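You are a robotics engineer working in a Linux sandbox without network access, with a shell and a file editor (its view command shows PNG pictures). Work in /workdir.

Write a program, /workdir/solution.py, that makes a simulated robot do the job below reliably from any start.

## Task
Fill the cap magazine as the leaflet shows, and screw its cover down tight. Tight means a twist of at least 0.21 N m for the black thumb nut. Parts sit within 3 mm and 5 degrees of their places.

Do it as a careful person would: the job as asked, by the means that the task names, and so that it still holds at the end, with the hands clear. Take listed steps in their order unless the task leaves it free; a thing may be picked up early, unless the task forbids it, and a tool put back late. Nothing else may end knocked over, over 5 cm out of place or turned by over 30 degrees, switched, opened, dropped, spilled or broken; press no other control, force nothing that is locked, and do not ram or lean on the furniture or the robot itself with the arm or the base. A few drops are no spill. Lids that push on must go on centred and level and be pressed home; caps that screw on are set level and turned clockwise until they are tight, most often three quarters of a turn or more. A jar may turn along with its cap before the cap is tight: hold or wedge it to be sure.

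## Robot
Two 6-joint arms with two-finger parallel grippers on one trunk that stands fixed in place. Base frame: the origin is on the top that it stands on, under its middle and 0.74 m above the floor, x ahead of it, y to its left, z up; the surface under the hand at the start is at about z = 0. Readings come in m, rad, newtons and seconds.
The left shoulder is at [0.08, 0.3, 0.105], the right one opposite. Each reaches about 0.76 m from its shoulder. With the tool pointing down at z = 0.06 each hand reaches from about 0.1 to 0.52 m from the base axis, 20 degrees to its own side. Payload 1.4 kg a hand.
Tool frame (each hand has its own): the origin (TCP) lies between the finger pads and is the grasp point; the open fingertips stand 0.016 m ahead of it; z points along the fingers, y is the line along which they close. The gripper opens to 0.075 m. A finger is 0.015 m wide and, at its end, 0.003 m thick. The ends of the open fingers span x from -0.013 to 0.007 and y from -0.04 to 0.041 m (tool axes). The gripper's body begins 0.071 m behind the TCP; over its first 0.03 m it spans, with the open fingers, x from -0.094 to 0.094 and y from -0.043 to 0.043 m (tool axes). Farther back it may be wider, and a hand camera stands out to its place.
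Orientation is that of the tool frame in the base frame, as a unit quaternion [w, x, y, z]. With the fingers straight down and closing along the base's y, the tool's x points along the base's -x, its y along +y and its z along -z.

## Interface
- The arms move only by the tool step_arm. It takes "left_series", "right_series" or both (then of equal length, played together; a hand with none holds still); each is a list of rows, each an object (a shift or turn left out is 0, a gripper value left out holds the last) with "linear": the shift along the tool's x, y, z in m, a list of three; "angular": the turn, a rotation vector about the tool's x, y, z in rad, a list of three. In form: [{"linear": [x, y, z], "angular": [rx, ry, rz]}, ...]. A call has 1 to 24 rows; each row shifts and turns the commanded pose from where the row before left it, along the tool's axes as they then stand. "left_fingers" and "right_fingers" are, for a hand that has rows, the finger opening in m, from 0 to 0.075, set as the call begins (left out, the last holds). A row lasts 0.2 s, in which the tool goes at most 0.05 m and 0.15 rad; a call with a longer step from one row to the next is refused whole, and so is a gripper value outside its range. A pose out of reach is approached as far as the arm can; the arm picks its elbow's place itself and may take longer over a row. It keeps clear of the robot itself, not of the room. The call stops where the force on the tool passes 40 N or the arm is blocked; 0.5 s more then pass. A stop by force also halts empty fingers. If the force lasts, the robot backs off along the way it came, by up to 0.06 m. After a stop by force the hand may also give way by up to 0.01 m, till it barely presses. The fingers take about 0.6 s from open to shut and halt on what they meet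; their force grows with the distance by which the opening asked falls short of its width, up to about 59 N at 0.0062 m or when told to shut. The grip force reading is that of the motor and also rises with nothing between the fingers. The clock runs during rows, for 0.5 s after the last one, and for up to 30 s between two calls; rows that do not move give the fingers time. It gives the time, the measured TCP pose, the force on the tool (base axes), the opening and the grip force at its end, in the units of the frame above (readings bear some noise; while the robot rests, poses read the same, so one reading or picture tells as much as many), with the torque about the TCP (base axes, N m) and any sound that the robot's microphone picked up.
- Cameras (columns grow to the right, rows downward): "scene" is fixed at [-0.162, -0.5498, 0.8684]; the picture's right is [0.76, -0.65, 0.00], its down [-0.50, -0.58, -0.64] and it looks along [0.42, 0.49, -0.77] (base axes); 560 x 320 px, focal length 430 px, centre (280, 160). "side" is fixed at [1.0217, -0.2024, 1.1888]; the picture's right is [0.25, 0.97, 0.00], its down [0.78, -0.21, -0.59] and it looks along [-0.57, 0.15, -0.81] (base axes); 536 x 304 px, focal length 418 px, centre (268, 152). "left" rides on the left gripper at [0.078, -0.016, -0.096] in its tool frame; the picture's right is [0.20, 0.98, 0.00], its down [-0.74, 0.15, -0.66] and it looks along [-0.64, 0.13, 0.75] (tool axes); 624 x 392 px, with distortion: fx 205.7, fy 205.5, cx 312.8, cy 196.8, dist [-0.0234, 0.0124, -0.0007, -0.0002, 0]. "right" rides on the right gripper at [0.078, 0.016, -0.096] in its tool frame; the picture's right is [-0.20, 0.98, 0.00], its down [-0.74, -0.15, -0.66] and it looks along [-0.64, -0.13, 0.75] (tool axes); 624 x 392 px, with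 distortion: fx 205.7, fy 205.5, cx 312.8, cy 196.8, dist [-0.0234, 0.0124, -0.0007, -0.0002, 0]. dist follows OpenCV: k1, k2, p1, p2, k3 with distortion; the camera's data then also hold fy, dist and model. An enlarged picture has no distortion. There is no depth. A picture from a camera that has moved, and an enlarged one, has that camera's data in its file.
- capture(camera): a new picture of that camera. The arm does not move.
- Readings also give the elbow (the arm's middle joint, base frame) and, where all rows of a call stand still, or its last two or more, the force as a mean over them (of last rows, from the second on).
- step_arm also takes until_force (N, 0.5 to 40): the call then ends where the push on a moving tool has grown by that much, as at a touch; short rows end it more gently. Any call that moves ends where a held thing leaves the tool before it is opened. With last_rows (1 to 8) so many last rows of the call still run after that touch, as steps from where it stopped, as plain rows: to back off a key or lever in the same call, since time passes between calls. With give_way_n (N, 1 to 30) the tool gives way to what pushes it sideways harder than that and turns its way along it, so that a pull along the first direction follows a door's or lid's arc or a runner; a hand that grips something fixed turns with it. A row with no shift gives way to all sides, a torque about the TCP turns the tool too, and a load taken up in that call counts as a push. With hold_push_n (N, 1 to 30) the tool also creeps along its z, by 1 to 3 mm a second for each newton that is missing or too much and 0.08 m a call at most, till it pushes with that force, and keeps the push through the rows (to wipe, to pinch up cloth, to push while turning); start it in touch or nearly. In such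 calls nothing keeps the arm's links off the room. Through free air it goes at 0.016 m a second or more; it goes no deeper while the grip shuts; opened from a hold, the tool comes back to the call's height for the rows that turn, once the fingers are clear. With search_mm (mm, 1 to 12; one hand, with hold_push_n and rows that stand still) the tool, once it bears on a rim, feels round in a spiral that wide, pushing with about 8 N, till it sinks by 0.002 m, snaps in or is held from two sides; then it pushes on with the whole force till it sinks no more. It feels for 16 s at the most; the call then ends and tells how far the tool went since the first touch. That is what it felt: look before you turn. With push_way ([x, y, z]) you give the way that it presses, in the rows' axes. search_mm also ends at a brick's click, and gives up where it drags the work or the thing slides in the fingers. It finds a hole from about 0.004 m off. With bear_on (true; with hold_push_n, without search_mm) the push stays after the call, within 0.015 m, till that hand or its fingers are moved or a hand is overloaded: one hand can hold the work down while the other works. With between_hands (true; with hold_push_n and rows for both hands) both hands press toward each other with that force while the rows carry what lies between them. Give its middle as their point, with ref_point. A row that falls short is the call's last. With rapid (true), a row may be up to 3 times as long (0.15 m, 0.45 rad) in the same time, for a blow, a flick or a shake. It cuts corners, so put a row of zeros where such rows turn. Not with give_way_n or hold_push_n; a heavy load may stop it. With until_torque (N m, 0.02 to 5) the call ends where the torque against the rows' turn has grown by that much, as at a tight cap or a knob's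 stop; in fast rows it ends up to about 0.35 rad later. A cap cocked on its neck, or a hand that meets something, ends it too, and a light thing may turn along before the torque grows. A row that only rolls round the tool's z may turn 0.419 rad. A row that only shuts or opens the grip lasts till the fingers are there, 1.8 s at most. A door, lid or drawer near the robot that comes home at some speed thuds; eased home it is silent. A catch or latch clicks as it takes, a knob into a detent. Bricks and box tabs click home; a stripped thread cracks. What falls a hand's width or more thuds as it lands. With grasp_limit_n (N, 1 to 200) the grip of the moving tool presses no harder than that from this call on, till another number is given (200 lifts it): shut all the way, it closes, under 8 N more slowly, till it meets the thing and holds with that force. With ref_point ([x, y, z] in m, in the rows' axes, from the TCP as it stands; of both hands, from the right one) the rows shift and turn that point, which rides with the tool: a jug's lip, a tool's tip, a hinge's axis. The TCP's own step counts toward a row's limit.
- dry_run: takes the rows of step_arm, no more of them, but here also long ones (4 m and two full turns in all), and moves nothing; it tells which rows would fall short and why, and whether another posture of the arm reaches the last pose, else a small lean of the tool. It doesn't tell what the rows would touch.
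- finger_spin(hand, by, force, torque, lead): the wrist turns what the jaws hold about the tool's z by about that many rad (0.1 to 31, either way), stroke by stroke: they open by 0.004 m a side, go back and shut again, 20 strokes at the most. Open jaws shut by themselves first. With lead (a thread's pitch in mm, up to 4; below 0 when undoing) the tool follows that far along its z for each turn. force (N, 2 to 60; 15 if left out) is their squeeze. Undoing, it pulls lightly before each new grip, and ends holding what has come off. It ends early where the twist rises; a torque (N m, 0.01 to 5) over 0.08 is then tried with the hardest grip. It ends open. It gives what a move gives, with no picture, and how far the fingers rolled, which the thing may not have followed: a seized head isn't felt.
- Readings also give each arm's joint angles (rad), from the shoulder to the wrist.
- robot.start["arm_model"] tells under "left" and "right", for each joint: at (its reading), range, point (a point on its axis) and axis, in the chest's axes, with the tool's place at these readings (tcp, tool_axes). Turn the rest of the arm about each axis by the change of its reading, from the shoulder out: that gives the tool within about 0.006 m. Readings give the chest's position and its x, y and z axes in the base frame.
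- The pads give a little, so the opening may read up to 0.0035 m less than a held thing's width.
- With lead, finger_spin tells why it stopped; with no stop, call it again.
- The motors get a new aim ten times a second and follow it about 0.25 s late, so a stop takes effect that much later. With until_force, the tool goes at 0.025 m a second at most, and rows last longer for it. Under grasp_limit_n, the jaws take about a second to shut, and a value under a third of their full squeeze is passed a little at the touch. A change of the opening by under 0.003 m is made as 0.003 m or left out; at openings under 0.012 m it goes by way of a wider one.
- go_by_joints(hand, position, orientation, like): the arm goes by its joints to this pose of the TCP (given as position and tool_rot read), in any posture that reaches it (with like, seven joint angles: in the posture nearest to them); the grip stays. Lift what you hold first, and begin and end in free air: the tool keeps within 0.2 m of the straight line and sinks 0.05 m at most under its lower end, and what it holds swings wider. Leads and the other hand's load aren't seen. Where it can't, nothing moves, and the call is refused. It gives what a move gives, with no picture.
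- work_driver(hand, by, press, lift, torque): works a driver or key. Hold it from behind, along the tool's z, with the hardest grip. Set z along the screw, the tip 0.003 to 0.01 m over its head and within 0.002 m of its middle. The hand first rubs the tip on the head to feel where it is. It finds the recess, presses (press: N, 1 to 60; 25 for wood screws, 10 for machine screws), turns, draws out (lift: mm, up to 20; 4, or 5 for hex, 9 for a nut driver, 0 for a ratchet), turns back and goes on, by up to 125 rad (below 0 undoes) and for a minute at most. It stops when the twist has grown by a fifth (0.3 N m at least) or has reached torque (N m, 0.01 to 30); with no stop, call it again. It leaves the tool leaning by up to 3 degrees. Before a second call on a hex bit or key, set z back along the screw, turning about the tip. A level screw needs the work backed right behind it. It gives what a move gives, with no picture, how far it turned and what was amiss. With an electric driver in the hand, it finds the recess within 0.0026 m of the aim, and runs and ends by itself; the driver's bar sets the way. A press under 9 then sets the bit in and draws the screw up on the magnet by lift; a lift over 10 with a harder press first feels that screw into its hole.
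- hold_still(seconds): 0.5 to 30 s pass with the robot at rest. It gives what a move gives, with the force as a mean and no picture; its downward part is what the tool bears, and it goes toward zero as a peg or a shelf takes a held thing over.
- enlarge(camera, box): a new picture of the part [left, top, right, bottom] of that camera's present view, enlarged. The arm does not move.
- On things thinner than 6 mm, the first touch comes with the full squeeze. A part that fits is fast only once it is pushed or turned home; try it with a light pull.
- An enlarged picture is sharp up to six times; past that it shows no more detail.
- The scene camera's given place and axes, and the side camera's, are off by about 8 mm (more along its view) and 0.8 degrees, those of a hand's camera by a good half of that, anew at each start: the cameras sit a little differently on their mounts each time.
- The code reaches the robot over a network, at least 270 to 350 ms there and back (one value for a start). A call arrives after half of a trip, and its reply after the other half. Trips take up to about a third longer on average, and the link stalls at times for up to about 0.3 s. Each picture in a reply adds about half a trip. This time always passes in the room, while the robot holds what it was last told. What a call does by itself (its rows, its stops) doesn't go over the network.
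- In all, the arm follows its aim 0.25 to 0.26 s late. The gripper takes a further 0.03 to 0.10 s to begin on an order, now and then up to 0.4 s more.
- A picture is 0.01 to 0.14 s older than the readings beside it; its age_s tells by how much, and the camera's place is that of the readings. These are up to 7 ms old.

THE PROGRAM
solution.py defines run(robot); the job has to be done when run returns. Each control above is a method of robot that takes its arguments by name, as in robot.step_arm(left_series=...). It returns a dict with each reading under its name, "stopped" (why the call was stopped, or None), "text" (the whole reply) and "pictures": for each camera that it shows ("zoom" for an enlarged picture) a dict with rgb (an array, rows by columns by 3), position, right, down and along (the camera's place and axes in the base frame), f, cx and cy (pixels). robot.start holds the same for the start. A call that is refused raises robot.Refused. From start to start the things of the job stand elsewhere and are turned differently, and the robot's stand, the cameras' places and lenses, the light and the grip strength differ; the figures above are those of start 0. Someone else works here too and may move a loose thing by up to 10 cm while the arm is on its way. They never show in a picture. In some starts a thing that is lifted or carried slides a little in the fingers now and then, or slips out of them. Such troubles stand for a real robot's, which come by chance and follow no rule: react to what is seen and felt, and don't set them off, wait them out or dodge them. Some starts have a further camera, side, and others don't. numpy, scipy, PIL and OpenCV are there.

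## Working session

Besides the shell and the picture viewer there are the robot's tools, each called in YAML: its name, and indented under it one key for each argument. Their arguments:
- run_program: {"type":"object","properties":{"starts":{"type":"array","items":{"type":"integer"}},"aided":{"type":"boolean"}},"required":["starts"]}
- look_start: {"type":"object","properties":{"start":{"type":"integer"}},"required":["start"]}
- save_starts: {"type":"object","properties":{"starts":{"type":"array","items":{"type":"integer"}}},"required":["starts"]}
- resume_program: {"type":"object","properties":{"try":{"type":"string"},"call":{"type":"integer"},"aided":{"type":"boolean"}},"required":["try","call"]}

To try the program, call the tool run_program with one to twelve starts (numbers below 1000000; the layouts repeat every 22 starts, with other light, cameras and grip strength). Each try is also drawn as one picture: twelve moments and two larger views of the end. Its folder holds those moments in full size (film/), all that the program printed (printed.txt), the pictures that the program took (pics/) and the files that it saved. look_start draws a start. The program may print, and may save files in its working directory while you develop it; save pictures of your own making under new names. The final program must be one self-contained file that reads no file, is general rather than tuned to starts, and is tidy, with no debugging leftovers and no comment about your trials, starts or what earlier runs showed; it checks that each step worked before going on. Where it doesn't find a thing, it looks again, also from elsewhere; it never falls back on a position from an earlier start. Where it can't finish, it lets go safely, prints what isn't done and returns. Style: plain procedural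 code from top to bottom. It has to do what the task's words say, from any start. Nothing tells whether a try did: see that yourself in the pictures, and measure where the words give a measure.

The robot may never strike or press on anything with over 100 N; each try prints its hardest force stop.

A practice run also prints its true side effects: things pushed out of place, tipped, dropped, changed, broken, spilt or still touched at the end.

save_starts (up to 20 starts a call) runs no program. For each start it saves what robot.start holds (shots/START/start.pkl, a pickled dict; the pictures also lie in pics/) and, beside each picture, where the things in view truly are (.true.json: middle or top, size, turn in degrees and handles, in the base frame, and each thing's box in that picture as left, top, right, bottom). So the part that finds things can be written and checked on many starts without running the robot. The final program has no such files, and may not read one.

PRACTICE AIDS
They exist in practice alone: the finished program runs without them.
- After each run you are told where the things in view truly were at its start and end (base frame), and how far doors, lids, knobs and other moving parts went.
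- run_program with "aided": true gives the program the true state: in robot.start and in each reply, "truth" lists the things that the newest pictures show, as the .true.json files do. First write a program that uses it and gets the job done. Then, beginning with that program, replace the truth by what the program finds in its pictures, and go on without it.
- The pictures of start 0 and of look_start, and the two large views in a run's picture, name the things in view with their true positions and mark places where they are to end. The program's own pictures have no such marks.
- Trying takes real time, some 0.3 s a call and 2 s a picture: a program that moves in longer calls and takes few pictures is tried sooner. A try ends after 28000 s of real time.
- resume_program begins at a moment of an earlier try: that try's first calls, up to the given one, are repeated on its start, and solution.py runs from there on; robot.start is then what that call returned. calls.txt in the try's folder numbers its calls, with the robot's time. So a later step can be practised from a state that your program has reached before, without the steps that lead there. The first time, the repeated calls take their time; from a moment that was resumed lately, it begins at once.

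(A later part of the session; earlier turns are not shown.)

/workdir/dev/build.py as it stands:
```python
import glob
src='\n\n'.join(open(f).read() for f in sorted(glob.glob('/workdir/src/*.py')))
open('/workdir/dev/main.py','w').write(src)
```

View /tmp/m.png

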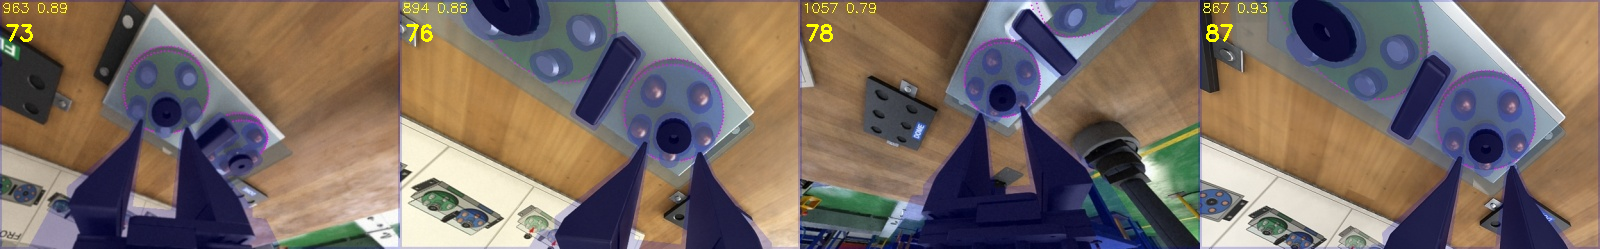

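```bash
cd /workdir && python3 dev/build.py && wc -l dev/main.py && sed -n 1,420p dev/main.py
```

```text
1791 dev/main.py
"""Fill the cap magazine: two drums, five domed caps, five flat caps, the cover and two thumb nuts."""
from itertools import accumulate, product
from types import SimpleNamespace

import cv2
import numpy as np
from numpy.linalg import inv, norm
from scipy.sparse.csgraph import dijkstra
from scipy.spatial.transform import Rotation


# ---------------------------------------------------------------- frames and arm kinematics

SIDE = {'left': 1, 'right': -1}
LOW = np.array([-2.5, -1.53, 0.40, -1.535, -1.53, -2.05])
HIGH = np.array([2.5, 2.05, 3.05, 1.535, 1.53, 2.05])
DOWN = np.diag([-1.0, 1.0, -1.0])
UP = np.array([0.0, 0.0, 1.0])
OPEN = 0.075


def unit(v):
    return v / (np.linalg.norm(v, axis=-1, keepdims=True) + 1e-12)


def turn(vector):
    return Rotation.from_rotvec(vector).as_matrix()


def about(axis, angle):
    """Rotation matrices about a coordinate axis, for an angle or an array of angles."""
    angle = np.asarray(angle, float)
    i, j = (axis + 1) % 3, (axis + 2) % 3
    R = np.zeros(angle.shape + (3, 3))
    R[..., axis, axis] = 1
    R[..., i, i] = R[..., j, j] = np.cos(angle)
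    R[..., j, i] = np.sin(angle)
    R[..., i, j] = -R[..., j, i]
    return R


def frame(R=np.eye(3), p=(0, 0, 0)):
    R, p = np.asarray(R, float), np.asarray(p, float)
    M = np.zeros(np.broadcast_shapes(R.shape[:-2], p.shape[:-1]) + (4, 4))
    M[..., :3, :3], M[..., :3, 3], M[..., 3, 3] = R, p, 1
    return M


def upright(x, y, z, yaw=0.0):
    return frame(about(2, yaw), (x, y, z))


def shifted(M, by):
    return frame(p=by) @ M


def nudged(M, step):
    """M shifted by step[:3] and turned by step[3:] about its own origin, both in base axes."""
    return frame(turn(step[3:]) @ M[:3, :3], M[:3, 3] + step[:3])


def gap(A, B):
    """The step that takes frame A to frame B."""
    R = B[..., :3, :3] @ np.swapaxes(A[..., :3, :3], -1, -2)
    return np.concatenate([B[..., :3, 3] - A[..., :3, 3], Rotation.from_matrix(R).as_rotvec()], -1)


def carry(M, points):
    return np.asarray(points, float) @ np.swapaxes(M[..., :3, :3], -1, -2) + M[..., None, :3, 3]


def heading(M):
    return np.arctan2(M[1, 0], M[0, 0])


def lean(M):
    return np.arccos(np.clip(M[2, 2], -1, 1))


def wrap(angle, period=2 * np.pi):
    return (angle + period / 2) % period - period / 2


def shoulder(hand):
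    return np.array([0.06, 0.3 * SIDE[hand], 0.105])


def links(hand, q):
    """Frames of the six links and, last, of the tool."""
    chain = [frame(about(2, q[..., 0]), shoulder(hand)),
             frame(about(1, q[..., 1]), (0.02, 0, 0)),
             frame(about(1, q[..., 2] - np.pi / 2), (0, 0, 0.264)),
             frame(about(1, q[..., 3] - np.pi / 2), (0.245, 0, 0.06)),
             frame(about(0, q[..., 4]), (0, 0, -0.074)),
             frame(about(2, q[..., 5])),
             frame(DOWN, (-0.044, 0, -0.1663))]
    return list(accumulate(chain, np.matmul))


def tool_at(hand, q):
    return links(hand, q)[-1]


def joints_for(hand, M):
    """Joint angles that put the tool at M; NaN where it is out of reach."""
    R = M[..., :3, :3]
    wrist = M[..., :3, 3] - R @ [0.044, 0, 0.1663] - shoulder(hand)
    swing = np.arctan2(wrist[..., 1], wrist[..., 0])
    A = about(2, -swing) @ R @ DOWN
    pitch = np.arctan2(A[..., 0, 2], A[..., 2, 2])
    x = np.hypot(wrist[..., 0], wrist[..., 1]) - 0.02 + 0.074 * np.sin(pitch)
    z = wrist[..., 2] + 0.074 * np.cos(pitch)
    upper, fore = 0.264, np.hypot(0.245, 0.06)
    cosine = (x * x + z * z - upper ** 2 - fore ** 2) / (2 * upper * fore)
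    bend = np.arccos(np.where(np.abs(cosine) <= 1, cosine, np.nan))
    lift = np.arctan2(x, z) - np.arctan2(fore * np.sin(bend), upper + fore * np.cos(bend))
    elbow = bend + np.arctan2(0.06, 0.245)
    return np.stack([swing, lift, elbow, pitch - lift - elbow + np.pi,
                     np.arcsin(np.clip(-A[..., 1, 2], -1, 1)), np.arctan2(A[..., 1, 0], A[..., 1, 1])], -1)


def weight_torques(hand, q):
    """Rough torques that the arm's own weight puts on its joints."""
    F = links(hand, q)
    masses = [(1, (0, 0, 0.13), 1.5), (2, (0.12, 0, 0.05), 1.0), (3, (0, 0, -0.05), 0.5), (5, (0, 0, -0.055), 1.1)]
    torques = np.zeros(np.shape(q))
    for link, centre, mass in masses:
        at = carry(F[link], [centre])[..., 0, :]
        for j, axis in enumerate([2, 1, 1, 1, 0, 2][:link + 1]):
            arm, along = at - F[j][..., :3, 3], F[j][..., :3, axis]
            torques[..., j] += 9.81 * mass * (arm[..., 0] * along[..., 1] - arm[..., 1] * along[..., 0])
    return torques


def camera_mount(hand, error=np.zeros(6)):
    s = SIDE[hand]
    axes = [[0.2022 * s, 0.9793, 0], [-0.7385, 0.1525 * s, -0.6568], [-0.6432, 0.1328 * s, 0.7541]]
    return nudged(frame(Rotation.from_matrix(np.transpose(axes)).as_matrix(), (0.0783, -0.0162 * s, -0.0965)), error)


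# ---------------------------------------------------------------- edge models of the things
# A model is an array of edge points: place, tangent, the normals of the two faces that meet there, and
# whether the edge shows as a crease (1) or only where it forms the outline (0).

def ring(radius, z, centre=(0, 0), n=48, faces=((0, 1), (0, 1)), crease=1):
    angle = np.arange(n) * 2 * np.pi / n
    out = np.c_[np.cos(angle), np.sin(angle), np.zeros(n)]
    normals = [out * sideways + UP * upward for sideways, upward in faces]
    return np.c_[out * radius + (*centre, z), np.cross(UP, out), normals[0], normals[1], np.full(n, crease)]


def revolved(profile, creases, n=64, pitch=0.0011):
    """A convex body of revolution from (radius, height) pairs that run from the foot upward."""
    profile = np.array(profile, float)
    steps = np.diff(profile, axis=0)
    normals = [(0, -1)] + [tuple(unit(np.array([dz, -dr]))) for dr, dz in steps] + [(0, 1)]
    parts = [ring(r, z, n=n, faces=normals[k:k + 2], crease=int(k in creases)) for k, (r, z) in enumerate(profile)]
    for (r, z), (dr, dz), normal in zip(profile, steps, normals[1:]):
        count = int(np.hypot(dr, dz) / pitch)
        for share in (np.arange(count) + 0.5) / max(count, 1):
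            side = ring(r + share * dr, z + share * dz, n=n, faces=(normal, normal), crease=0)
            side[:, 3:6] = unit(unit(side[:, :3] * (1, 1, 0)) * dr + UP * dz)
            side[:, 6:9] = side[:, 6:9] @ about(2, np.pi / n)
            side[:, 9:12] = side[:, 9:12] @ about(2, -np.pi / n)
            parts.append(side)
    return np.vstack(parts)


def segment(a, b, pitch, faces=(UP, UP), crease=1):
    a, b = np.array(a, float), np.array(b, float)
    n = max(2, int(np.linalg.norm(b - a) / pitch))
    places = a + np.outer((np.arange(n) + 0.5) / n, b - a)
    return np.c_[places, np.tile(np.r_[unit(b - a), faces[0], faces[1], crease], (n, 1))]


def block(centre, half, pitch, rounding=0.0):
    """The outline edges of a box whose edges are rounded."""
    parts = []
    for along in range(3):
        i, j = (along + 1) % 3, (along + 2) % 3
        for a, b in product((1, -1), repeat=2):
            first, second, run = np.eye(3)[i] * a, np.eye(3)[j] * b, np.eye(3)[along] * (half[along] - rounding)
            core = centre + first * (half[i] - rounding) + second * (half[j] - rounding)
            facets = [first * np.cos(t) + second * np.sin(t) for t in np.linspace(0, np.pi / 2, 5)]
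            for one, two in zip(facets, facets[1:]):
                middle = core + rounding * unit(one + two)
                parts.append(segment(middle - run, middle + run, pitch, (one, two), 0))
    return np.vstack(parts)


def rectangle(half_x, half_y, z, face, crease):
    """The four edges of a plate's upper or lower face, without their round corners."""
    a, b = half_x - 0.008, half_y - 0.008
    return np.vstack([segment((s * half_x, -b, z), (s * half_x, b, z), 0.004, (face, (s, 0, 0)), crease) for s in (1, -1)]
                     + [segment((-a, s * half_y, z), (a, s * half_y, z), 0.004, (face, (0, s, 0)), crease) for s in (1, -1)])


def moved(model, x=0.0, y=0.0, z=0.0):
    return model + np.r_[x, y, z, np.zeros(10)]


def finger_model(opening):
    tip, kink, root = np.array([(6.1, 2.85, 15.3), (6.4, 7.6, -12.3), (6.6, 19.0, -40.0)]) * 1e-3
    front, heel, back = np.array([(5.85, 0.1, 15.2), (-6.0, 0.0, 14.0), (-33.9, 0.95, -18.0)]) * 1e-3
    outer, inner = [(1, 0, -1)] * 2, [(0, -1, 0)] * 2
    finger = moved(np.vstack([segment(tip, kink, 0.002, outer), segment(kink, root, 0.002, outer),
                              segment(tip, front, 0.0007, outer), segment(front, heel, 0.0015, inner),
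                              segment(heel, back, 0.003, inner)]), y=opening / 2)
    return np.vstack([finger, finger * np.r_[(1, -1, 1) * 4, 1]])


DECK = 0.0305
SPINDLE_Y = {'blue': 0.062, 'green': -0.062}
HUB_TOP, STUD_TOP, DRUM_TOP, POCKET_DEPTH, PLATE = 0.030, 0.0413, 0.0137, 0.009, 0.004
POCKETS = 0.034 * about(2, np.arange(5) * 2 * np.pi / 5)[:, :, 0]
LEAFLET_SLOPE = 0.5

SPINDLE = revolved([(0.007, 0), (0.007, 0.029), (0.006, HUB_TOP)], (0, 1, 2), 24, 0.003)
STUD = revolved([(0.0039, HUB_TOP), (0.0039, 0.0404), (0.003, STUD_TOP)], (2,), 16, 0.002)
DRUM = np.vstack([revolved([(0.048, 0), (0.048, DRUM_TOP)], (0, 1), 80, 0.003),
                  revolved([(0.012, DRUM_TOP), (0.012, HUB_TOP)], (1,), 32, 0.003), ring(0.0073, HUB_TOP, n=16)]
                 + [ring(0.0093, DRUM_TOP, pocket[:2], 24) for pocket in POCKETS])
BARE_SEAT = np.vstack([ring(0.05, 0, n=90), SPINDLE, STUD])
FILLED_SEAT = np.vstack([ring(0.05, 0, n=90, faces=((0, -1), (1, 0))), ring(0.048, DRUM_TOP, n=90), ring(0.007, HUB_TOP, n=16), STUD])
ARC = np.linspace(0, 1.48, 10)
UNDERSIDE = ((0, -1), (0, -1))
HOLLOW = ring(0.00615, 0, n=40, faces=UNDERSIDE)
MODELS = {
    'blue': DRUM,
    'green': DRUM,
    'dome': np.vstack([revolved([(0.00802, 0.0006), *zip(0.00802 * np.cos(ARC), 0.0145 + 0.0084 * np.sin(ARC))], (0,)), HOLLOW]),
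    'flat': np.vstack([revolved([(0.008, 0.0006), (0.008, 0.01936), (0.00579, 0.0225)], (0, 1, 2), 48), HOLLOW]),
    'nut': np.vstack([revolved([(0.01463, 0.0061), (0.01453, 0.015)], (0, 1)), ring(0.00438, 0.015, n=24),
                      ring(0.0073, 0, n=32, faces=UNDERSIDE), ring(0.0044, 0, n=24, faces=UNDERSIDE)]),
    'cover': np.vstack([rectangle(0.0518, 0.1148, 0.0002, -UP, 0), rectangle(0.0518, 0.1148, 0.0038, UP, 1),
                        block(np.array([0, 0, 0.014]), np.array([0.029, 0.0075, 0.012]), 0.002, 0.0015)]
                       + [ring(0.0045, z, (0, y), 20, ((0, up), (-1, 0)), 0)
                          for y in SPINDLE_Y.values() for z, up in ((0.0002, -1), (0.0038, 1))]),
}
RADIUS = {'magazine': 0.115, 'blue': 0.048, 'green': 0.048, 'dome': 0.008, 'flat': 0.008, 'nut': 0.015, 'cover': 0.12}
HEIGHT = {'magazine': 0.04, 'blue': 0.03, 'green': 0.03, 'dome': 0.023, 'flat': 0.023, 'nut': 0.015, 'cover': 0.026}
LEAST_SHARE = {'magazine': 0.68, 'blue': 0.55, 'green': 0.55, 'dome': 0.55, 'flat': 0.58, 'nut': 0.52, 'cover': 0.55}
OBLONG, CAPS, SMALL = ('magazine', 'cover'), ('dome', 'flat'), ('dome', 'flat', 'nut')


# ---------------------------------------------------------------- pictures and model fitting

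def project(pic, points):
    """Pixels and depths of base-frame points in a picture."""
    C = pic['pose']
    Y = (np.asarray(points, float) - C[:3, 3]) @ C[:3, :3]
    depth = Y[..., 2]
    x, y = (np.clip(Y[..., k] / np.maximum(depth, 1e-4), -4, 4) for k in (0, 1))
    if 'dist' in pic:
        k1, k2, p1, p2, _ = pic['dist']
        r = x * x + y * y
        gain = 1 + k1 * r + k2 * r * r
        x, y = x * gain + 2 * p1 * x * y + p2 * (r + 2 * x * x), y * gain + p1 * (r + 2 * y * y) + 2 * p2 * x * y
    return np.stack([pic['f'] * x + pic['cx'] - 0.5, pic.get('fy', pic['f']) * y + pic['cy'] - 0.5], -1), depth


def sample(image, pixels):
    pixels = np.asarray(pixels, np.float32)
    flat = pixels.reshape(len(pixels), -1, 2)
    values = cv2.remap(image, flat[..., 0], flat[..., 1], cv2.INTER_LINEAR)
    return values.reshape(pixels.shape[:-1] + image.shape[2:])


def in_view(pic, points):
    """Which points lie in the picture and are not hidden by the hand."""
    pixels, depth = project(pic, points)
    return (sample(pic['free'], pixels) > 0.99) & (depth > 0.02)


def showing(pic, model, pose):
    """Places, pixels and picture normals of the model's edges that show at this pose."""
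    eye = carry(inv(pose), [pic['pose'][:3, 3]])[0]
    first, second = (np.sum(model[:, k:k + 3] * (eye - model[:, :3]), 1) > 0 for k in (6, 9))
    edges = model[(first != second) | (first & (model[:, 12] > 0))]
    if len(edges):
        edges = edges[in_view(pic, carry(pose, edges[:, :3]))]
    pixels = project(pic, carry(pose, edges[:, :3]))[0]
    along = unit(project(pic, carry(pose, edges[:, :3] + 1e-4 * edges[:, 3:6]))[0] - pixels)
    return edges[:, :3], pixels, along[:, ::-1] * (1, -1)


def edge_image(pic):
    """Brightness and two colour differences; colour counts more, as grain and shadows have little of it."""
    if 'edges' not in pic:
        mix = np.array([[0.33, 0.33, 0.33], [1.0, -1.0, 0.0], [0.0, 1.0, -1.0]], np.float32)
        pic['edges'] = cv2.GaussianBlur(pic['rgb'].astype(np.float32) @ mix.T, (0, 0), 0.8)
    return pic['edges']


def nearest_edges(pic, pixels, normals, reach):
    """For each pixel the offset along its normal to the best edge within reach, and that edge's strength."""
    step = 0.5
    offsets = np.arange(-reach - 1.5, reach + 1.51, step)
    line = pixels[:, None] + offsets[:, None] * normals[:, None]
    tangents = normals[:, None, ::-1] * (1, -1)
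    profile = sum(sample(edge_image(pic), line + k * tangents) for k in (-1.5, 0, 1.5)) / 3
    slope = np.linalg.norm(profile[:, 4:] - profile[:, :-4], axis=2) / (profile[..., 0].mean(1, keepdims=True) + 40)
    middle, offsets = slope[:, 1:-1], offsets[3:-3]
    peaks = middle * ((middle >= slope[:, :-2]) & (middle > slope[:, 2:]))
    best = np.argmax(np.minimum(peaks, 0.2 + 0.1 * peaks) * np.exp(-0.7 * (offsets / reach) ** 2), 1)
    rows = np.arange(len(best))
    before, top, after = (slope[rows, best + k] for k in range(3))
    fine = np.clip(0.5 * (before - after) / np.minimum(before - 2 * top + after, -1e-6), -0.5, 0.5)
    return offsets[best] + step * fine, peaks[rows, best]


def slide(pic, model, poses, reach):
    """The best of the poses after sliding each across the view, by up to reach metres, onto strong edges."""
    scale = pic['f'] / max(project(pic, poses[0][:3, 3])[1], 0.03)
    coarse = max(1.0, reach * scale / 22)
    n = int(reach * scale / coarse) + 1
    small = cv2.resize(edge_image(pic), None, fx=1 / coarse, fy=1 / coarse, interpolation=cv2.INTER_AREA)
    level = cv2.blur(small[..., 0], (5, 5)) + 40
    across, down = (cv2.Sobel(small, -1, k, 1 - k) for k in (1, 0))
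    xx, xy, yy = ((a * b) @ np.ones(3, np.float32) / (4 * level) ** 2 for a, b in ((across, across), (across, down), (down, down)))
    steep = [np.sqrt(np.clip(c * c * xx + 2 * c * s * xy + s * s * yy, 0, 0.05)) for c, s in ring(1, 0, n=16)[:8, :2].tolist()]
    maps = [np.pad(steep[k] - 0.6 * steep[k - 4], n + 1) for k in range(8)]
    best, found = -1.0, poses[0]
    for pose in poses:
        _, pixels, normals = showing(pic, model, pose)
        score = np.zeros((2 * n + 1, 2 * n + 1), np.float32)
        bins = np.round(np.arctan2(normals[:, 1], normals[:, 0]) * 8 / np.pi).astype(int) % 8
        cells = np.clip(np.round((pixels + 0.5) / coarse + 0.5).astype(int), 0, small.shape[1::-1])
        for (u, v), k in zip(cells.tolist(), bins.tolist()):
            score += maps[k][v:v + 2 * n + 1, u:u + 2 * n + 1]
        score /= len(bins) + 10
        if score.max() > best:
            v, u = np.unravel_index(score.argmax(), score.shape)
            best, found = score.max(), shifted(pose, pic['pose'][:3, :2] @ (u - n, v - n) * coarse / scale)
    return found


def fit(pic, model, pose, spread, centre=None):
    """Fit a model's pose to a picture's edges. spread gives how far, per axis, the pose may be off centre.

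    Returns the pose, the information matrix of the edges alone and the share of edge points that match.
    """
    centre = pose if centre is None else centre
    prior = np.diag(1 / np.square(spread))
    information, share = np.zeros((6, 6)), 0.0
    for reach in (8, 6, 4, 3, 2, 2):
        places, pixels, normals = showing(pic, model, pose)
        if len(places) < 20:
            return pose, information, 0.0
        offsets, strength = nearest_edges(pic, pixels, normals, reach)
        targets = pixels + offsets[:, None] * normals
        trust = np.clip((strength - 0.025) / 0.08, 0, 1) * min(1.0, 60 / len(places))
        for width in (max(0.7, reach * 0.7), max(0.6, reach * 0.35), max(0.5, reach * 0.2)):
            points = carry(pose, places)
            now = project(pic, points)[0]
            miss = np.sum((targets - now) * normals, 1)
            slope = np.stack([np.sum((project(pic, points + 1e-5 * axis)[0] - now) * normals, 1) / 1e-5
                              for axis in np.eye(3)], 1)
            J = np.c_[slope, np.cross(points - pose[:3, 3], slope)]
            weight = trust / (1 + (miss / width) ** 2) ** 2 / width ** 2
            information = J.T @ (J * weight[:, None])
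            pose = nudged(pose, np.linalg.solve(information + prior, J.T @ (weight * miss) + prior @ gap(pose, centre)))
        share = np.mean((np.abs(miss) < 1.2) & (strength > 0.04))
    return pose, information, share


# ---------------------------------------------------------------- calibration
# An arm's error holds six joint offsets, the shift and turn of its camera, the sag of four joints per N m, and the
# shift and tilt of its base. It is estimated together with the places of the things from all sightings so far.

ERROR_MEAN = np.r_[np.zeros(12), 0.001, 0.002, 0.005, 0.01, np.zeros(5)]
ERROR_SPREAD = np.r_[[0.04] * 6, [0.004] * 3, [0.005] * 3, 0.002, 0.002, 0.004, 0.006, [0.007] * 3, 0.005, 0.005]
STANDING = np.array([1.0, 1.0, 2e-4, 1e-4, 1e-4, 10.0])


def base_error(hand, error):
    return frame(turn([*error[19:21], 0]), shoulder(hand) + error[16:19]) @ frame(p=-shoulder(hand))


def joint_error(hand, q, error):
    return error[:6] + weight_torques(hand, q) * np.r_[0, error[12:16], 0]


def true_links(hand, q, error):
    base = base_error(hand, error)
    return [base @ link for link in links(hand, q + joint_error(hand, q, error))]


def true_camera(hand, q, error):
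    return true_links(hand, q, error)[-1] @ camera_mount(hand, error[6:12])


def tool_pose(arm):
    return true_links(arm.hand, arm.q, arm.error)[-1]


def readings_for(arm, M):
    """The joint readings at which the tool truly lies at M."""
    q = joints_for(arm.hand, inv(base_error(arm.hand, arm.error)) @ M)
    return q - joint_error(arm.hand, q - arm.error[:6], arm.error)


def new_thing(kind, pose):
    """A thing that stands upright at a pose; spin is the way that a round thing was last seen to be turned."""
    place = upright(*pose[:3, 3], heading(pose) if kind in (*OBLONG, 'leaflet') else 0)
    return SimpleNamespace(kind=kind, pose=place, centre=place, spin=heading(pose), loose=kind not in ('magazine', 'leaflet'),
                           fallen=False, holder=None, seat=None)


def play_of(pic, pose):
    """Covariance of a sighting that the play in the arm's joints accounts for."""
    lever = np.eye(6)
    lever[:3, 3:] = np.cross(np.eye(3), pose[:3, 3] - pic['pose'][:3, 3]).T
    swing = 0.0017 * np.r_[np.cross(UP, pose[:3, 3] - shoulder(pic['hand'])), UP]
    return lever @ np.diag(np.square([0.0004] * 3 + [0.002] * 3)) @ lever.T + np.outer(swing, swing)


def scatter_of(information):
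    return inv(information + np.diag([100.0] * 3 + [0.01] * 3))
```

```bash
cd /workdir && sed -n 420,800p dev/main.py
```

```text
def add_sighting(job, pic, thing, pose, information):
    """Keep where a thing lay relative to the camera; a thing of None stands for the hand's own fingers."""
    play = np.diag(np.square([0.0002] * 3 + [0.002] * 3)) if thing is None else play_of(pic, pose)
    if thing is not None and thing.kind not in OBLONG:
        pose, play = pose @ upright(0, 0, 0, -heading(pose)), play + np.diag([0, 0, 0, 0, 0, 1])
    weight = np.linalg.cholesky(inv(scatter_of(information) + play)).T
    job.sightings.append(SimpleNamespace(hand=pic['hand'], q=pic['q'], thing=thing, weight=weight,
                                         seen=inv(pic['pose']) @ pose))


def misses(hand, sightings, error):
    on_hand = np.array([s.thing is None for s in sightings])[:, None, None]
    cameras = np.where(on_hand, camera_mount(hand, error[6:12]), true_camera(hand, np.array([s.q for s in sightings]), error))
    places = np.array([np.eye(4) if s.thing is None else s.thing.pose for s in sightings])
    return gap(places, cameras @ np.array([s.seen for s in sightings]))


def adjust(job, tolerances=(1000, 100, 15)):
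    """Robust least squares over both arms' errors and the places of all things that were sighted."""
    things = list({id(s.thing): s.thing for s in job.sightings if s.thing is not None}.values())
    n = len(ERROR_MEAN)
    column = {id(thing): 2 * n + 6 * k for k, thing in enumerate(things)}
    prior = 1 / np.square(np.concatenate([ERROR_SPREAD] * 2 + [STANDING] * len(things)))
    for tolerance in tolerances:
        H = np.diag(prior)
        b = prior * np.concatenate([ERROR_MEAN - arm.error for arm in job.arms] + [gap(t.pose, t.centre) for t in things])
        for k, arm in enumerate(job.arms):
            own = [s for s in job.sightings if s.hand == arm.hand]
            if not own:
                continue
            miss = misses(arm.hand, own, arm.error)
            slopes = np.stack([(misses(arm.hand, own, arm.error + 1e-6 * d) - miss) / 1e-6 for d in np.eye(n)], 2)
            for s, off, slope in zip(own, miss, slopes):
                index = np.arange(k * n, k * n + n)
                if s.thing is not None:
                    index, slope = np.r_[index, column[id(s.thing)] + np.arange(6)], np.c_[slope, -np.eye(6)]
                A, r = s.weight @ slope, s.weight @ off
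                trust = 1 / (1 + r @ r / tolerance)
                H[np.ix_(index, index)] += trust * A.T @ A
                b[index] -= trust * A.T @ r
        step = np.linalg.solve(H, b)
        for k, arm in enumerate(job.arms):
            arm.error = arm.error + step[k * n:k * n + n]
        for thing in things:
            thing.pose = nudged(thing.pose, step[column[id(thing)]:][:6])
            thing.centre = upright(*thing.pose[:2, 3], thing.centre[2, 3], heading(thing.pose))


# ---------------------------------------------------------------- clearance and routes
# Bodies are balls (x, y, z, radius); the room is made of upright cylinders and boxes.

# The mast's foot, and the left arm's base with its plate.
BODY = [(0, 0, 0, 0, 0.042, 0.04), (0.06, 0.3, 0, 0, 0.042, 0.16), (0.056, 0.3, 0.022, 0.086, 0, 0.05)]


def beads(a, b, radius, n):
    return np.c_[np.linspace(a, b, n), np.full(n, radius)]


def hand_balls(hand, opening):
    finger = np.vstack([beads((0.005, 0.0015, 0.014), (-0.005, 0.0015, 0.014), 0.0017, 4),
                        beads((0.0035, 0.0025, 0.009), (0.003, 0.004, -0.012), 0.0035, 5),
                        beads((-0.007, 0.0015, 0.01), (-0.031, 0.002, -0.018), 0.003, 6),
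                        beads((-0.001, 0.005, -0.02), (-0.003, 0.019, -0.055), 0.009, 4),
                        beads((-0.03, 0.003, -0.028), (-0.06, 0.006, -0.06), 0.009, 4)]) + (0, opening / 2, 0, 0)
    rail = [beads((-0.079, y, -0.083), (-0.005, y, -0.083), 0.018, 4) for y in (-0.03, 0, 0.03)]
    return np.vstack([finger, finger * (1, -1, 1, 1), *rail, beads((-0.044, 0, -0.11), (-0.044, 0, -0.19), 0.04, 3),
                      beads((0.078, -0.016 * SIDE[hand], -0.1), (0.01, 0, -0.125), 0.024, 4)])


def thing_balls(kind):
    if kind == 'cover':
        return np.vstack([beads((x, -0.111, 0.004), (x, 0.111, 0.004), 0.004, 16) for x in (-0.048, -0.024, 0, 0.024, 0.048)])
    if kind in SPINDLE_Y:
        return np.vstack([np.c_[ring(r, 0.007, n=n)[:, :3], np.full(n, 0.007)] for r, n in ((0.042, 20), (0.02, 8))])
    return np.c_[ring(RADIUS[kind] - 0.003, 0.003, n=8)[:, :3], np.full(8, 0.003)]


def arm_balls(hand, error, Q, opening, load=None):
    """Centres and radii of the balls of an arm, its hand and its load, for each row of joint readings."""
    F = true_links(hand, Q, error)
    parts = [(F[1], beads((0, 0, 0.19), (0, 0, 0.264), 0.045, 2)), (F[2], beads((0.05, 0, 0.06), (0.245, 0, 0.06), 0.04, 4)),
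             (F[6], hand_balls(hand, opening))]
    if load is not None:
        parts.append((F[6] @ load.pose, thing_balls(load.kind)))
    return np.concatenate([carry(M, balls[:, :3]) for M, balls in parts], -2), np.concatenate([b[:, 3] for _, b in parts])


def solids(kind):
    """Upright solids of a thing: (x, y, half length, half width, corner radius, top) in its own frame."""
    if kind == 'magazine':
        return [(0, 0, 0.06, 0.125, 0, 0)] + [(0, y, 0, 0, 0.007, STUD_TOP) for y in SPINDLE_Y.values()]
    if kind == 'cover':
        return [(0, 0, 0.052, 0.115, 0, PLATE), (0, 0, 0.029, 0.008, 0, 0.026)]
    if kind in SPINDLE_Y:
        return [(0, 0, 0, 0, 0.048, DRUM_TOP), (0, 0, 0, 0, 0.012, HUB_TOP)]
    return [(0, 0, 0, 0, RADIUS[kind], HEIGHT[kind])]


def hull(kind, pose, margin=0.001):
    """Points whose convex hull holds a thing."""
    around = ring(1, 0, n=16)[:, :2]
    outlines = [(np.sign(around.round(6)) * (a, b) + around * (corner + margin) + (x, y), top) for x, y, a, b, corner, top in solids(kind)]
    return carry(pose, np.vstack([np.c_[outline, np.full(16, z)] for outline, top in outlines for z in (-margin, top + margin)]))


def distance_to(points, x, y, half_x, half_y, corner, top, bottom=0.0):
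    side = np.hypot(np.maximum(np.abs(points[..., 0] - x) - half_x, 0), np.maximum(np.abs(points[..., 1] - y) - half_y, 0)) - corner
    return np.hypot(np.maximum(side, 0), np.maximum(np.maximum(points[..., 2] - top, bottom - points[..., 2]), 0))


def without(items, *left_out):
    return [item for item in items if not any(item is other for other in left_out)]


def body_distance(points):
    x, y, z = np.moveaxis(points, -1, 0)
    mirrored = np.stack([x, np.abs(y), z], -1)
    return np.min([np.hypot(x + 0.25 * z, y) - 0.035, *(distance_to(mirrored, *solid) for solid in BODY)], 0)


def guard_gap(hand, Q, opening):
    """Roughly the room that the robot's own guard leaves the hand; it goes by the readings, and is strict with the fingers."""
    points, radii = arm_balls(hand, np.zeros_like(ERROR_MEAN), Q, opening)
    big = (radii > 0.015) & (radii < 0.03)
    upper_arm = distance_to(carry(inv(links(hand, Q)[1]), points[:, big]), 0, 0, 0, 0, 0.036, 0.264) - radii[big]
    return np.minimum(np.min(body_distance(points) - radii - np.where(radii < 0.02, 0.022, 0.004), 1), upper_arm.min(1))


def room_distance(job, points, ignore=(), clutter=True):
    """Distance of points to the robot's body, the table's sides, low clutter and the known things."""
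    _, y, z = np.moveaxis(points, -1, 0)
    near = [body_distance(points), y - min(job.edges[0] - 0.02, -0.39), max(job.edges[1] + 0.02, 0.39) - y]
    if clutter and job.clutter is not None:
        near.append(np.hypot(sample(job.clutter, map_pixels(points)), np.maximum(z - 0.011, 0)))
    for thing in without(job.things, *ignore):
        local = carry(inv(thing.pose), points)
        if thing.kind == 'leaflet':
            ahead = (LEAFLET_SLOPE * local[..., 2] - local[..., 0]) / np.hypot(1, LEAFLET_SLOPE) - 0.003
            near.append(norm(np.maximum([ahead, np.abs(local[..., 1]) - 0.222, local[..., 2] - 0.27], 0), axis=0))
        else:
            near += [distance_to(local, *solid, -DECK * (thing.kind == 'magazine')) for solid in solids(thing.kind)]
    return np.min(near, 0)


def clearance(job, arm, Q, opening=None, load=None, ignore=()):
    """The least gap between the arm and anything else, for each row of joint readings; negative if out of reach."""
    Q, opening = np.atleast_2d(Q), arm.opening if opening is None else opening
    result = np.full(len(Q), -1.0)
    valid = np.all((Q > LOW) & (Q < HIGH), 1)
    if not valid.any():
        return result
    points, radii = arm_balls(arm.hand, arm.error, Q[valid], opening, load)
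    gaps = [np.min(np.minimum(room_distance(job, points, ignore), points[..., 2] + np.where(radii < 0.008, 0.005, -0.005)) - radii, 1)]
    for other in without(job.arms, *ignore):
        if other is arm:
            gaps.append(guard_gap(arm.hand, Q[valid], opening) + 0.007)
        else:
            theirs, their_radii = arm_balls(other.hand, other.error, other.q, other.opening)
            big, their_big = radii > 0.008, their_radii > 0.008
            apart = norm(points[:, big, None] - theirs[their_big], axis=-1) - radii[big, None] - their_radii[their_big]
            gaps.append(apart.min((1, 2)) - 0.04)
    result[valid] = np.min(gaps, 0)
    return result


def stretch(a, b):
    """Roughly how far the farthest part of the arm goes between two postures."""
    return norm((b - a) * (0.45, 0.45, 0.4, 0.3, 0.2, 0.12), axis=-1)


def route(job, arm, goal, margin):
    """Postures that lead to the goal through free air, or None."""
    if not np.all((goal > LOW) & (goal < HIGH)):
        return None
    ends = np.array([arm.q, goal])
    spare = np.minimum(clearance(job, arm, ends, load=arm.load) - 0.002, margin)
    raised = readings_for(arm, shifted(true_links(arm.hand, ends, arm.error)[-1][:, None], np.outer([0.015, 0.03, 0.06, 0.1], UP)))
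    between = ends[0] + job.random.uniform(-0.1, 1.1, (200, 1)) * (ends[1] - ends[0])
    between += job.random.normal((0, -0.25, -0.1, 0, 0, 0), (0.15, 0.25, 0.3, 0.3, 0.1, 0.4), (200, 6))
    stops = np.vstack([raised.reshape(-1, 6), between])
    nodes = np.vstack([ends, stops[clearance(job, arm, stops, load=arm.load) > margin][:70]])
    cost = stretch(nodes[:, None], nodes[None]) + 0.02
    checked = set()
    for _ in range(300):
        before = dijkstra(cost, indices=1, return_predecessors=True)[1]
        if before[0] < 0:
            return None
        path = [0]
        while path[-1] != 1:
            path.append(before[path[-1]])
        for a, b in set(zip(path, path[1:])) - checked:
            Q = np.linspace(nodes[a], nodes[b], int(cost[a, b] / 0.007))
            need = np.minimum(margin, np.min(spare[:, None] + 0.3 * stretch(ends[:, None], Q), 0))
            if np.any(clearance(job, arm, Q, load=arm.load) < need):
                cost[a, b] = cost[b, a] = 0
                break
            checked.add((a, b))
        else:
            return nodes[path]
    return None


# ---------------------------------------------------------------- moving

def note(job, reply):
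    """Take over the readings; the tool's position refines the coarser joint angles."""
    job.reply = reply
    for arm in job.arms:
        a, s = reply[arm.hand + '_joint angles'], SIDE[arm.hand]
        q = np.array([-s * a[0], a[1], a[3], a[4], s * (a[5] - np.pi / 2), s * a[6]])
        place = tool_at(arm.hand, q)[:3, 3]
        J = (tool_at(arm.hand, q + 1e-6 * np.eye(6))[:, :3, 3] - place).T / 1e-6
        arm.q = q + np.linalg.solve(J.T @ J + 0.03 * np.eye(6), J.T @ (reply[arm.hand + '_position'] - place))
        arm.opening = reply[arm.hand + '_opening']


def send(job, arm, poses, opening=None, **options):
    """Command the poses, one a row. Returns False if the move was stopped."""
    if opening is not None:
        options[arm.hand + '_fingers'] = float(np.clip(opening, 0, OPEN))
    for k in range(0, len(poses), 24):
        part = np.array([arm.aim, *poses[k:k + 24]])
        rows = [{'linear': step[:3].tolist(), 'angular': step[3:].tolist()} for step in gap(np.eye(4), inv(part[:-1]) @ part[1:])]
        try:
            note(job, job.robot.step_arm(**{arm.hand + '_series': rows}, **options))
        except job.robot.Refused:
            return False
        stopped = job.reply['stopped'] or any('out of reach' in key for key in job.reply)
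        arm.aim = tool_at(arm.hand, arm.q) if stopped else part[-1]
        if stopped:
            return False
    return True


def eased(n):
    t = np.arange(1, n + 1) / n
    return (t + t * t * (3 - 2 * t)) / 2


def line(A, B, pitch=0.02):
    step = gap(A, B)
    n = int(1.25 * max(norm(step[:3]) / pitch, norm(step[3:]) / 0.12)) + 1
    return [nudged(A, step * t) for t in eased(n)]


def travel(job, arm, goal, opening=None, margin=0.015):
    """Go through free air to a posture. Returns whether the arm got there."""
    corners = route(job, arm, goal, margin)
    if corners is None and clearance(job, arm, arm.q, load=arm.load)[0] < 0.003:
        shift_to(job, arm, shifted(tool_pose(arm), 0.03 * UP))
        corners = route(job, arm, goal, margin)
    if corners is None:
        return False
    corners[0] = np.nan_to_num(joints_for(arm.hand, arm.aim) - arm.q) + arm.q
    poses = []
    for a, b in zip(corners, corners[1:]):
        dense = tool_at(arm.hand, np.linspace(a, b, 41))
        steps = gap(dense[:-1], dense[1:])
        n = int(50 * max(norm(steps[:, :3], axis=1).max() / 0.045, norm(steps[:, 3:], axis=1).max() / 0.14)) + 1
        poses += list(tool_at(arm.hand, a + np.outer(eased(n), b - a)))
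    arrived = send(job, arm, poses + poses[-1:], opening)
    reached = tool_at(arm.hand, arm.q)
    if norm(gap(arm.aim, reached) / np.repeat([0.006, 0.03], 3)) > 1:
        arm.aim = reached
    return arrived


def aim_for(arm, M):
    """The command that takes the tool from where it truly is to M, the present lag kept."""
    goal = readings_for(arm, M)
    step = gap(tool_pose(arm), M) if np.isnan(goal).any() else gap(tool_at(arm.hand, arm.q), tool_at(arm.hand, goal))
    return nudged(arm.aim, step)


def shift_to(job, arm, M, pitch=0.012, **options):
    return send(job, arm, line(arm.aim, aim_for(arm, M), pitch), **options)


def set_fingers(job, arm, opening, **options):
    return send(job, arm, [arm.aim] * 2, opening, **options)


# ---------------------------------------------------------------- looking

FINGER_HULL = np.array([(7, 3.5, 16), (7, -0.5, 16), (-7, -0.5, 15), (-7, 3.5, 15), (7, 8, -12), (7, -0.5, -12),
                        (-30, -0.5, -12), (-30, 4, -12), (7, 28, -55), (7, -0.5, -70), (7, 20, -72), (-75, -0.5, -62)]) * 1e-3
RAIL_HULL = np.array(list(product((-0.094, 0.012), (-0.046, 0.046), (-0.1, -0.064))))
COMPASS = unit(np.array([v for v in product((-1.0, 0, 1), repeat=3) if any(v)]))


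def blank(pic, points):
    """Mark the part of the picture that a convex body hides."""
    outline = cv2.convexHull(np.round(project(pic, points)[0]).astype(np.int32))
    cv2.fillConvexPoly(pic['free'], outline, 0)
    cv2.polylines(pic['free'], [outline], True, 0, 3)


def blank_hand(pic, tool, opening):
    pic['free'] = np.pad(np.ones(np.subtract(pic['rgb'].shape[:2], 6), np.float32), 3)
    blank(pic, carry(tool, RAIL_HULL))
    for s, part in product((1, -1), (FINGER_HULL[:8], FINGER_HULL[4:])):
        blank(pic, carry(tool, (part + (0, opening / 2, 0)) * (1, s, 1)))


def picture(job, arm, box=None):
    """A picture by the hand's camera, with the camera's calibrated pose and the hand blanked out."""
    reply = job.robot.capture(camera=arm.hand) if box is None else job.robot.enlarge(camera=arm.hand, box=box)
    pic = dict(next(iter(reply['pictures'].values())), hand=arm.hand)
    given = frame(Rotation.from_matrix(np.c_[pic['right'], pic['down'], pic['along']]).as_matrix(), pic['position'])
    pic['q'] = joints_for(arm.hand, given @ inv(camera_mount(arm.hand)))
    pic['pose'] = true_camera(arm.hand, pic['q'], arm.error)
    blank_hand(pic, pic['pose'] @ inv(camera_mount(arm.hand, arm.error[6:12])), arm.opening)
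    return pic


def close_up(job, arm, centre, radius):
    """An enlarged picture of a ball in space, or None if it lies outside the camera's view."""
    pixels, depth = project(dict(arm.lens, pose=true_camera(arm.hand, arm.q, arm.error)), centre + radius * COMPASS)
    size = arm.lens['rgb'].shape[1::-1]
    low, high = np.clip(pixels.min(0), 0, size), np.clip(pixels.max(0), 0, size)
    if depth.max() < 0.03 or np.any(high - low < 12):
        return None
    half = np.maximum((high - low) / 2, 32)
    middle = np.clip((low + high) / 2, half, size - half)
    return picture(job, arm, [int(v) for v in (*(middle - half), *(middle + half))])


def sight_fingers(job, arm):
    """Find the camera's place on the hand from the outline of the empty fingers."""
    pic = picture(job, arm, [200, 110, 440, 260])
    pic['pose'] = camera_mount(arm.hand, arm.error[6:12])
    pic['free'] = np.pad(np.ones(np.subtract(pic['rgb'].shape[:2], 6), np.float32), 3)
    model = finger_model(arm.opening)
    pose, information, share = fit(pic, model, slide(pic, model, [np.eye(4)], 0.01), [0.004] * 3 + [0.008] * 3, centre=np.eye(4))
    if share > 0.6:
        add_sighting(job, pic, None, pose, information)
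        adjust(job)


def middle_of(kind, pose):
    return carry(pose, [(0, 0, HEIGHT[kind] / 2)])[0]


def of_kind(job, kind, loose=None):
    return [thing for thing in job.things if thing.kind == kind and loose in (None, thing.loose)]


def model_of(job, kind, pose):
    """The magazine looks different as its drums go on, and a pocket hides the foot of a cap."""
    if kind == 'magazine':
        return np.vstack([moved(FILLED_SEAT if of_kind(job, drum, False) else BARE_SEAT, y=y) for drum, y in SPINDLE_Y.items()])
    pocketed = kind in CAPS and abs(pose[2, 3] - (DECK + DRUM_TOP - POCKET_DEPTH)) < 0.003
    return MODELS[kind][MODELS[kind][:, 2] > POCKET_DEPTH] if pocketed else MODELS[kind]


def best_fit(pic, model, starts, spread, centre=None):
    return max((fit(pic, model, start, spread, centre=centre) for start in starts), key=lambda result: result[2])


def match(pic, model, guess, reach, turns):
    """Search a picture, within reach of a guess, for a thing that stands upright, and fit its model."""
    ray = unit(guess[:3, 3] - pic['pose'][:3, 3])
    depths = np.arange(-int(reach / 0.006), int(reach / 0.006) + 1) * 0.006
    turned = slide(pic, model, [guess @ upright(0, 0, 0, a) for a in turns], reach)
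    starts = [guess, turned] + ([slide(pic, model, [shifted(turned, ray * d) for d in depths], reach)] if len(depths) > 1 else [])
    return best_fit(pic, model, starts, [0.02, 0.02, reach / 2, 3 * reach, 3 * reach, 0.2 if len(turns) > 1 else 0.03])


def inspect(job, arm, kind, guess, reach, turns=(0.0,), focus=None, lenience=0.0):
    """Look closely for a thing within reach of a guess. Returns the picture, the pose and its information, or None."""
    centre, radius = focus or (middle_of(kind, guess), 1.1 * max(RADIUS[kind], 0.013))
    pic = close_up(job, arm, centre, radius + reach)
    if pic is None:
        return None
    if arm.load is not None:
        blank_thing(pic, arm.load.kind, tool_pose(arm) @ arm.load.pose)
    for other in job.things:
        on_it = norm(other.pose[:2, 3] - guess[:2, 3]) < RADIUS[kind] and other.holder is not None
```

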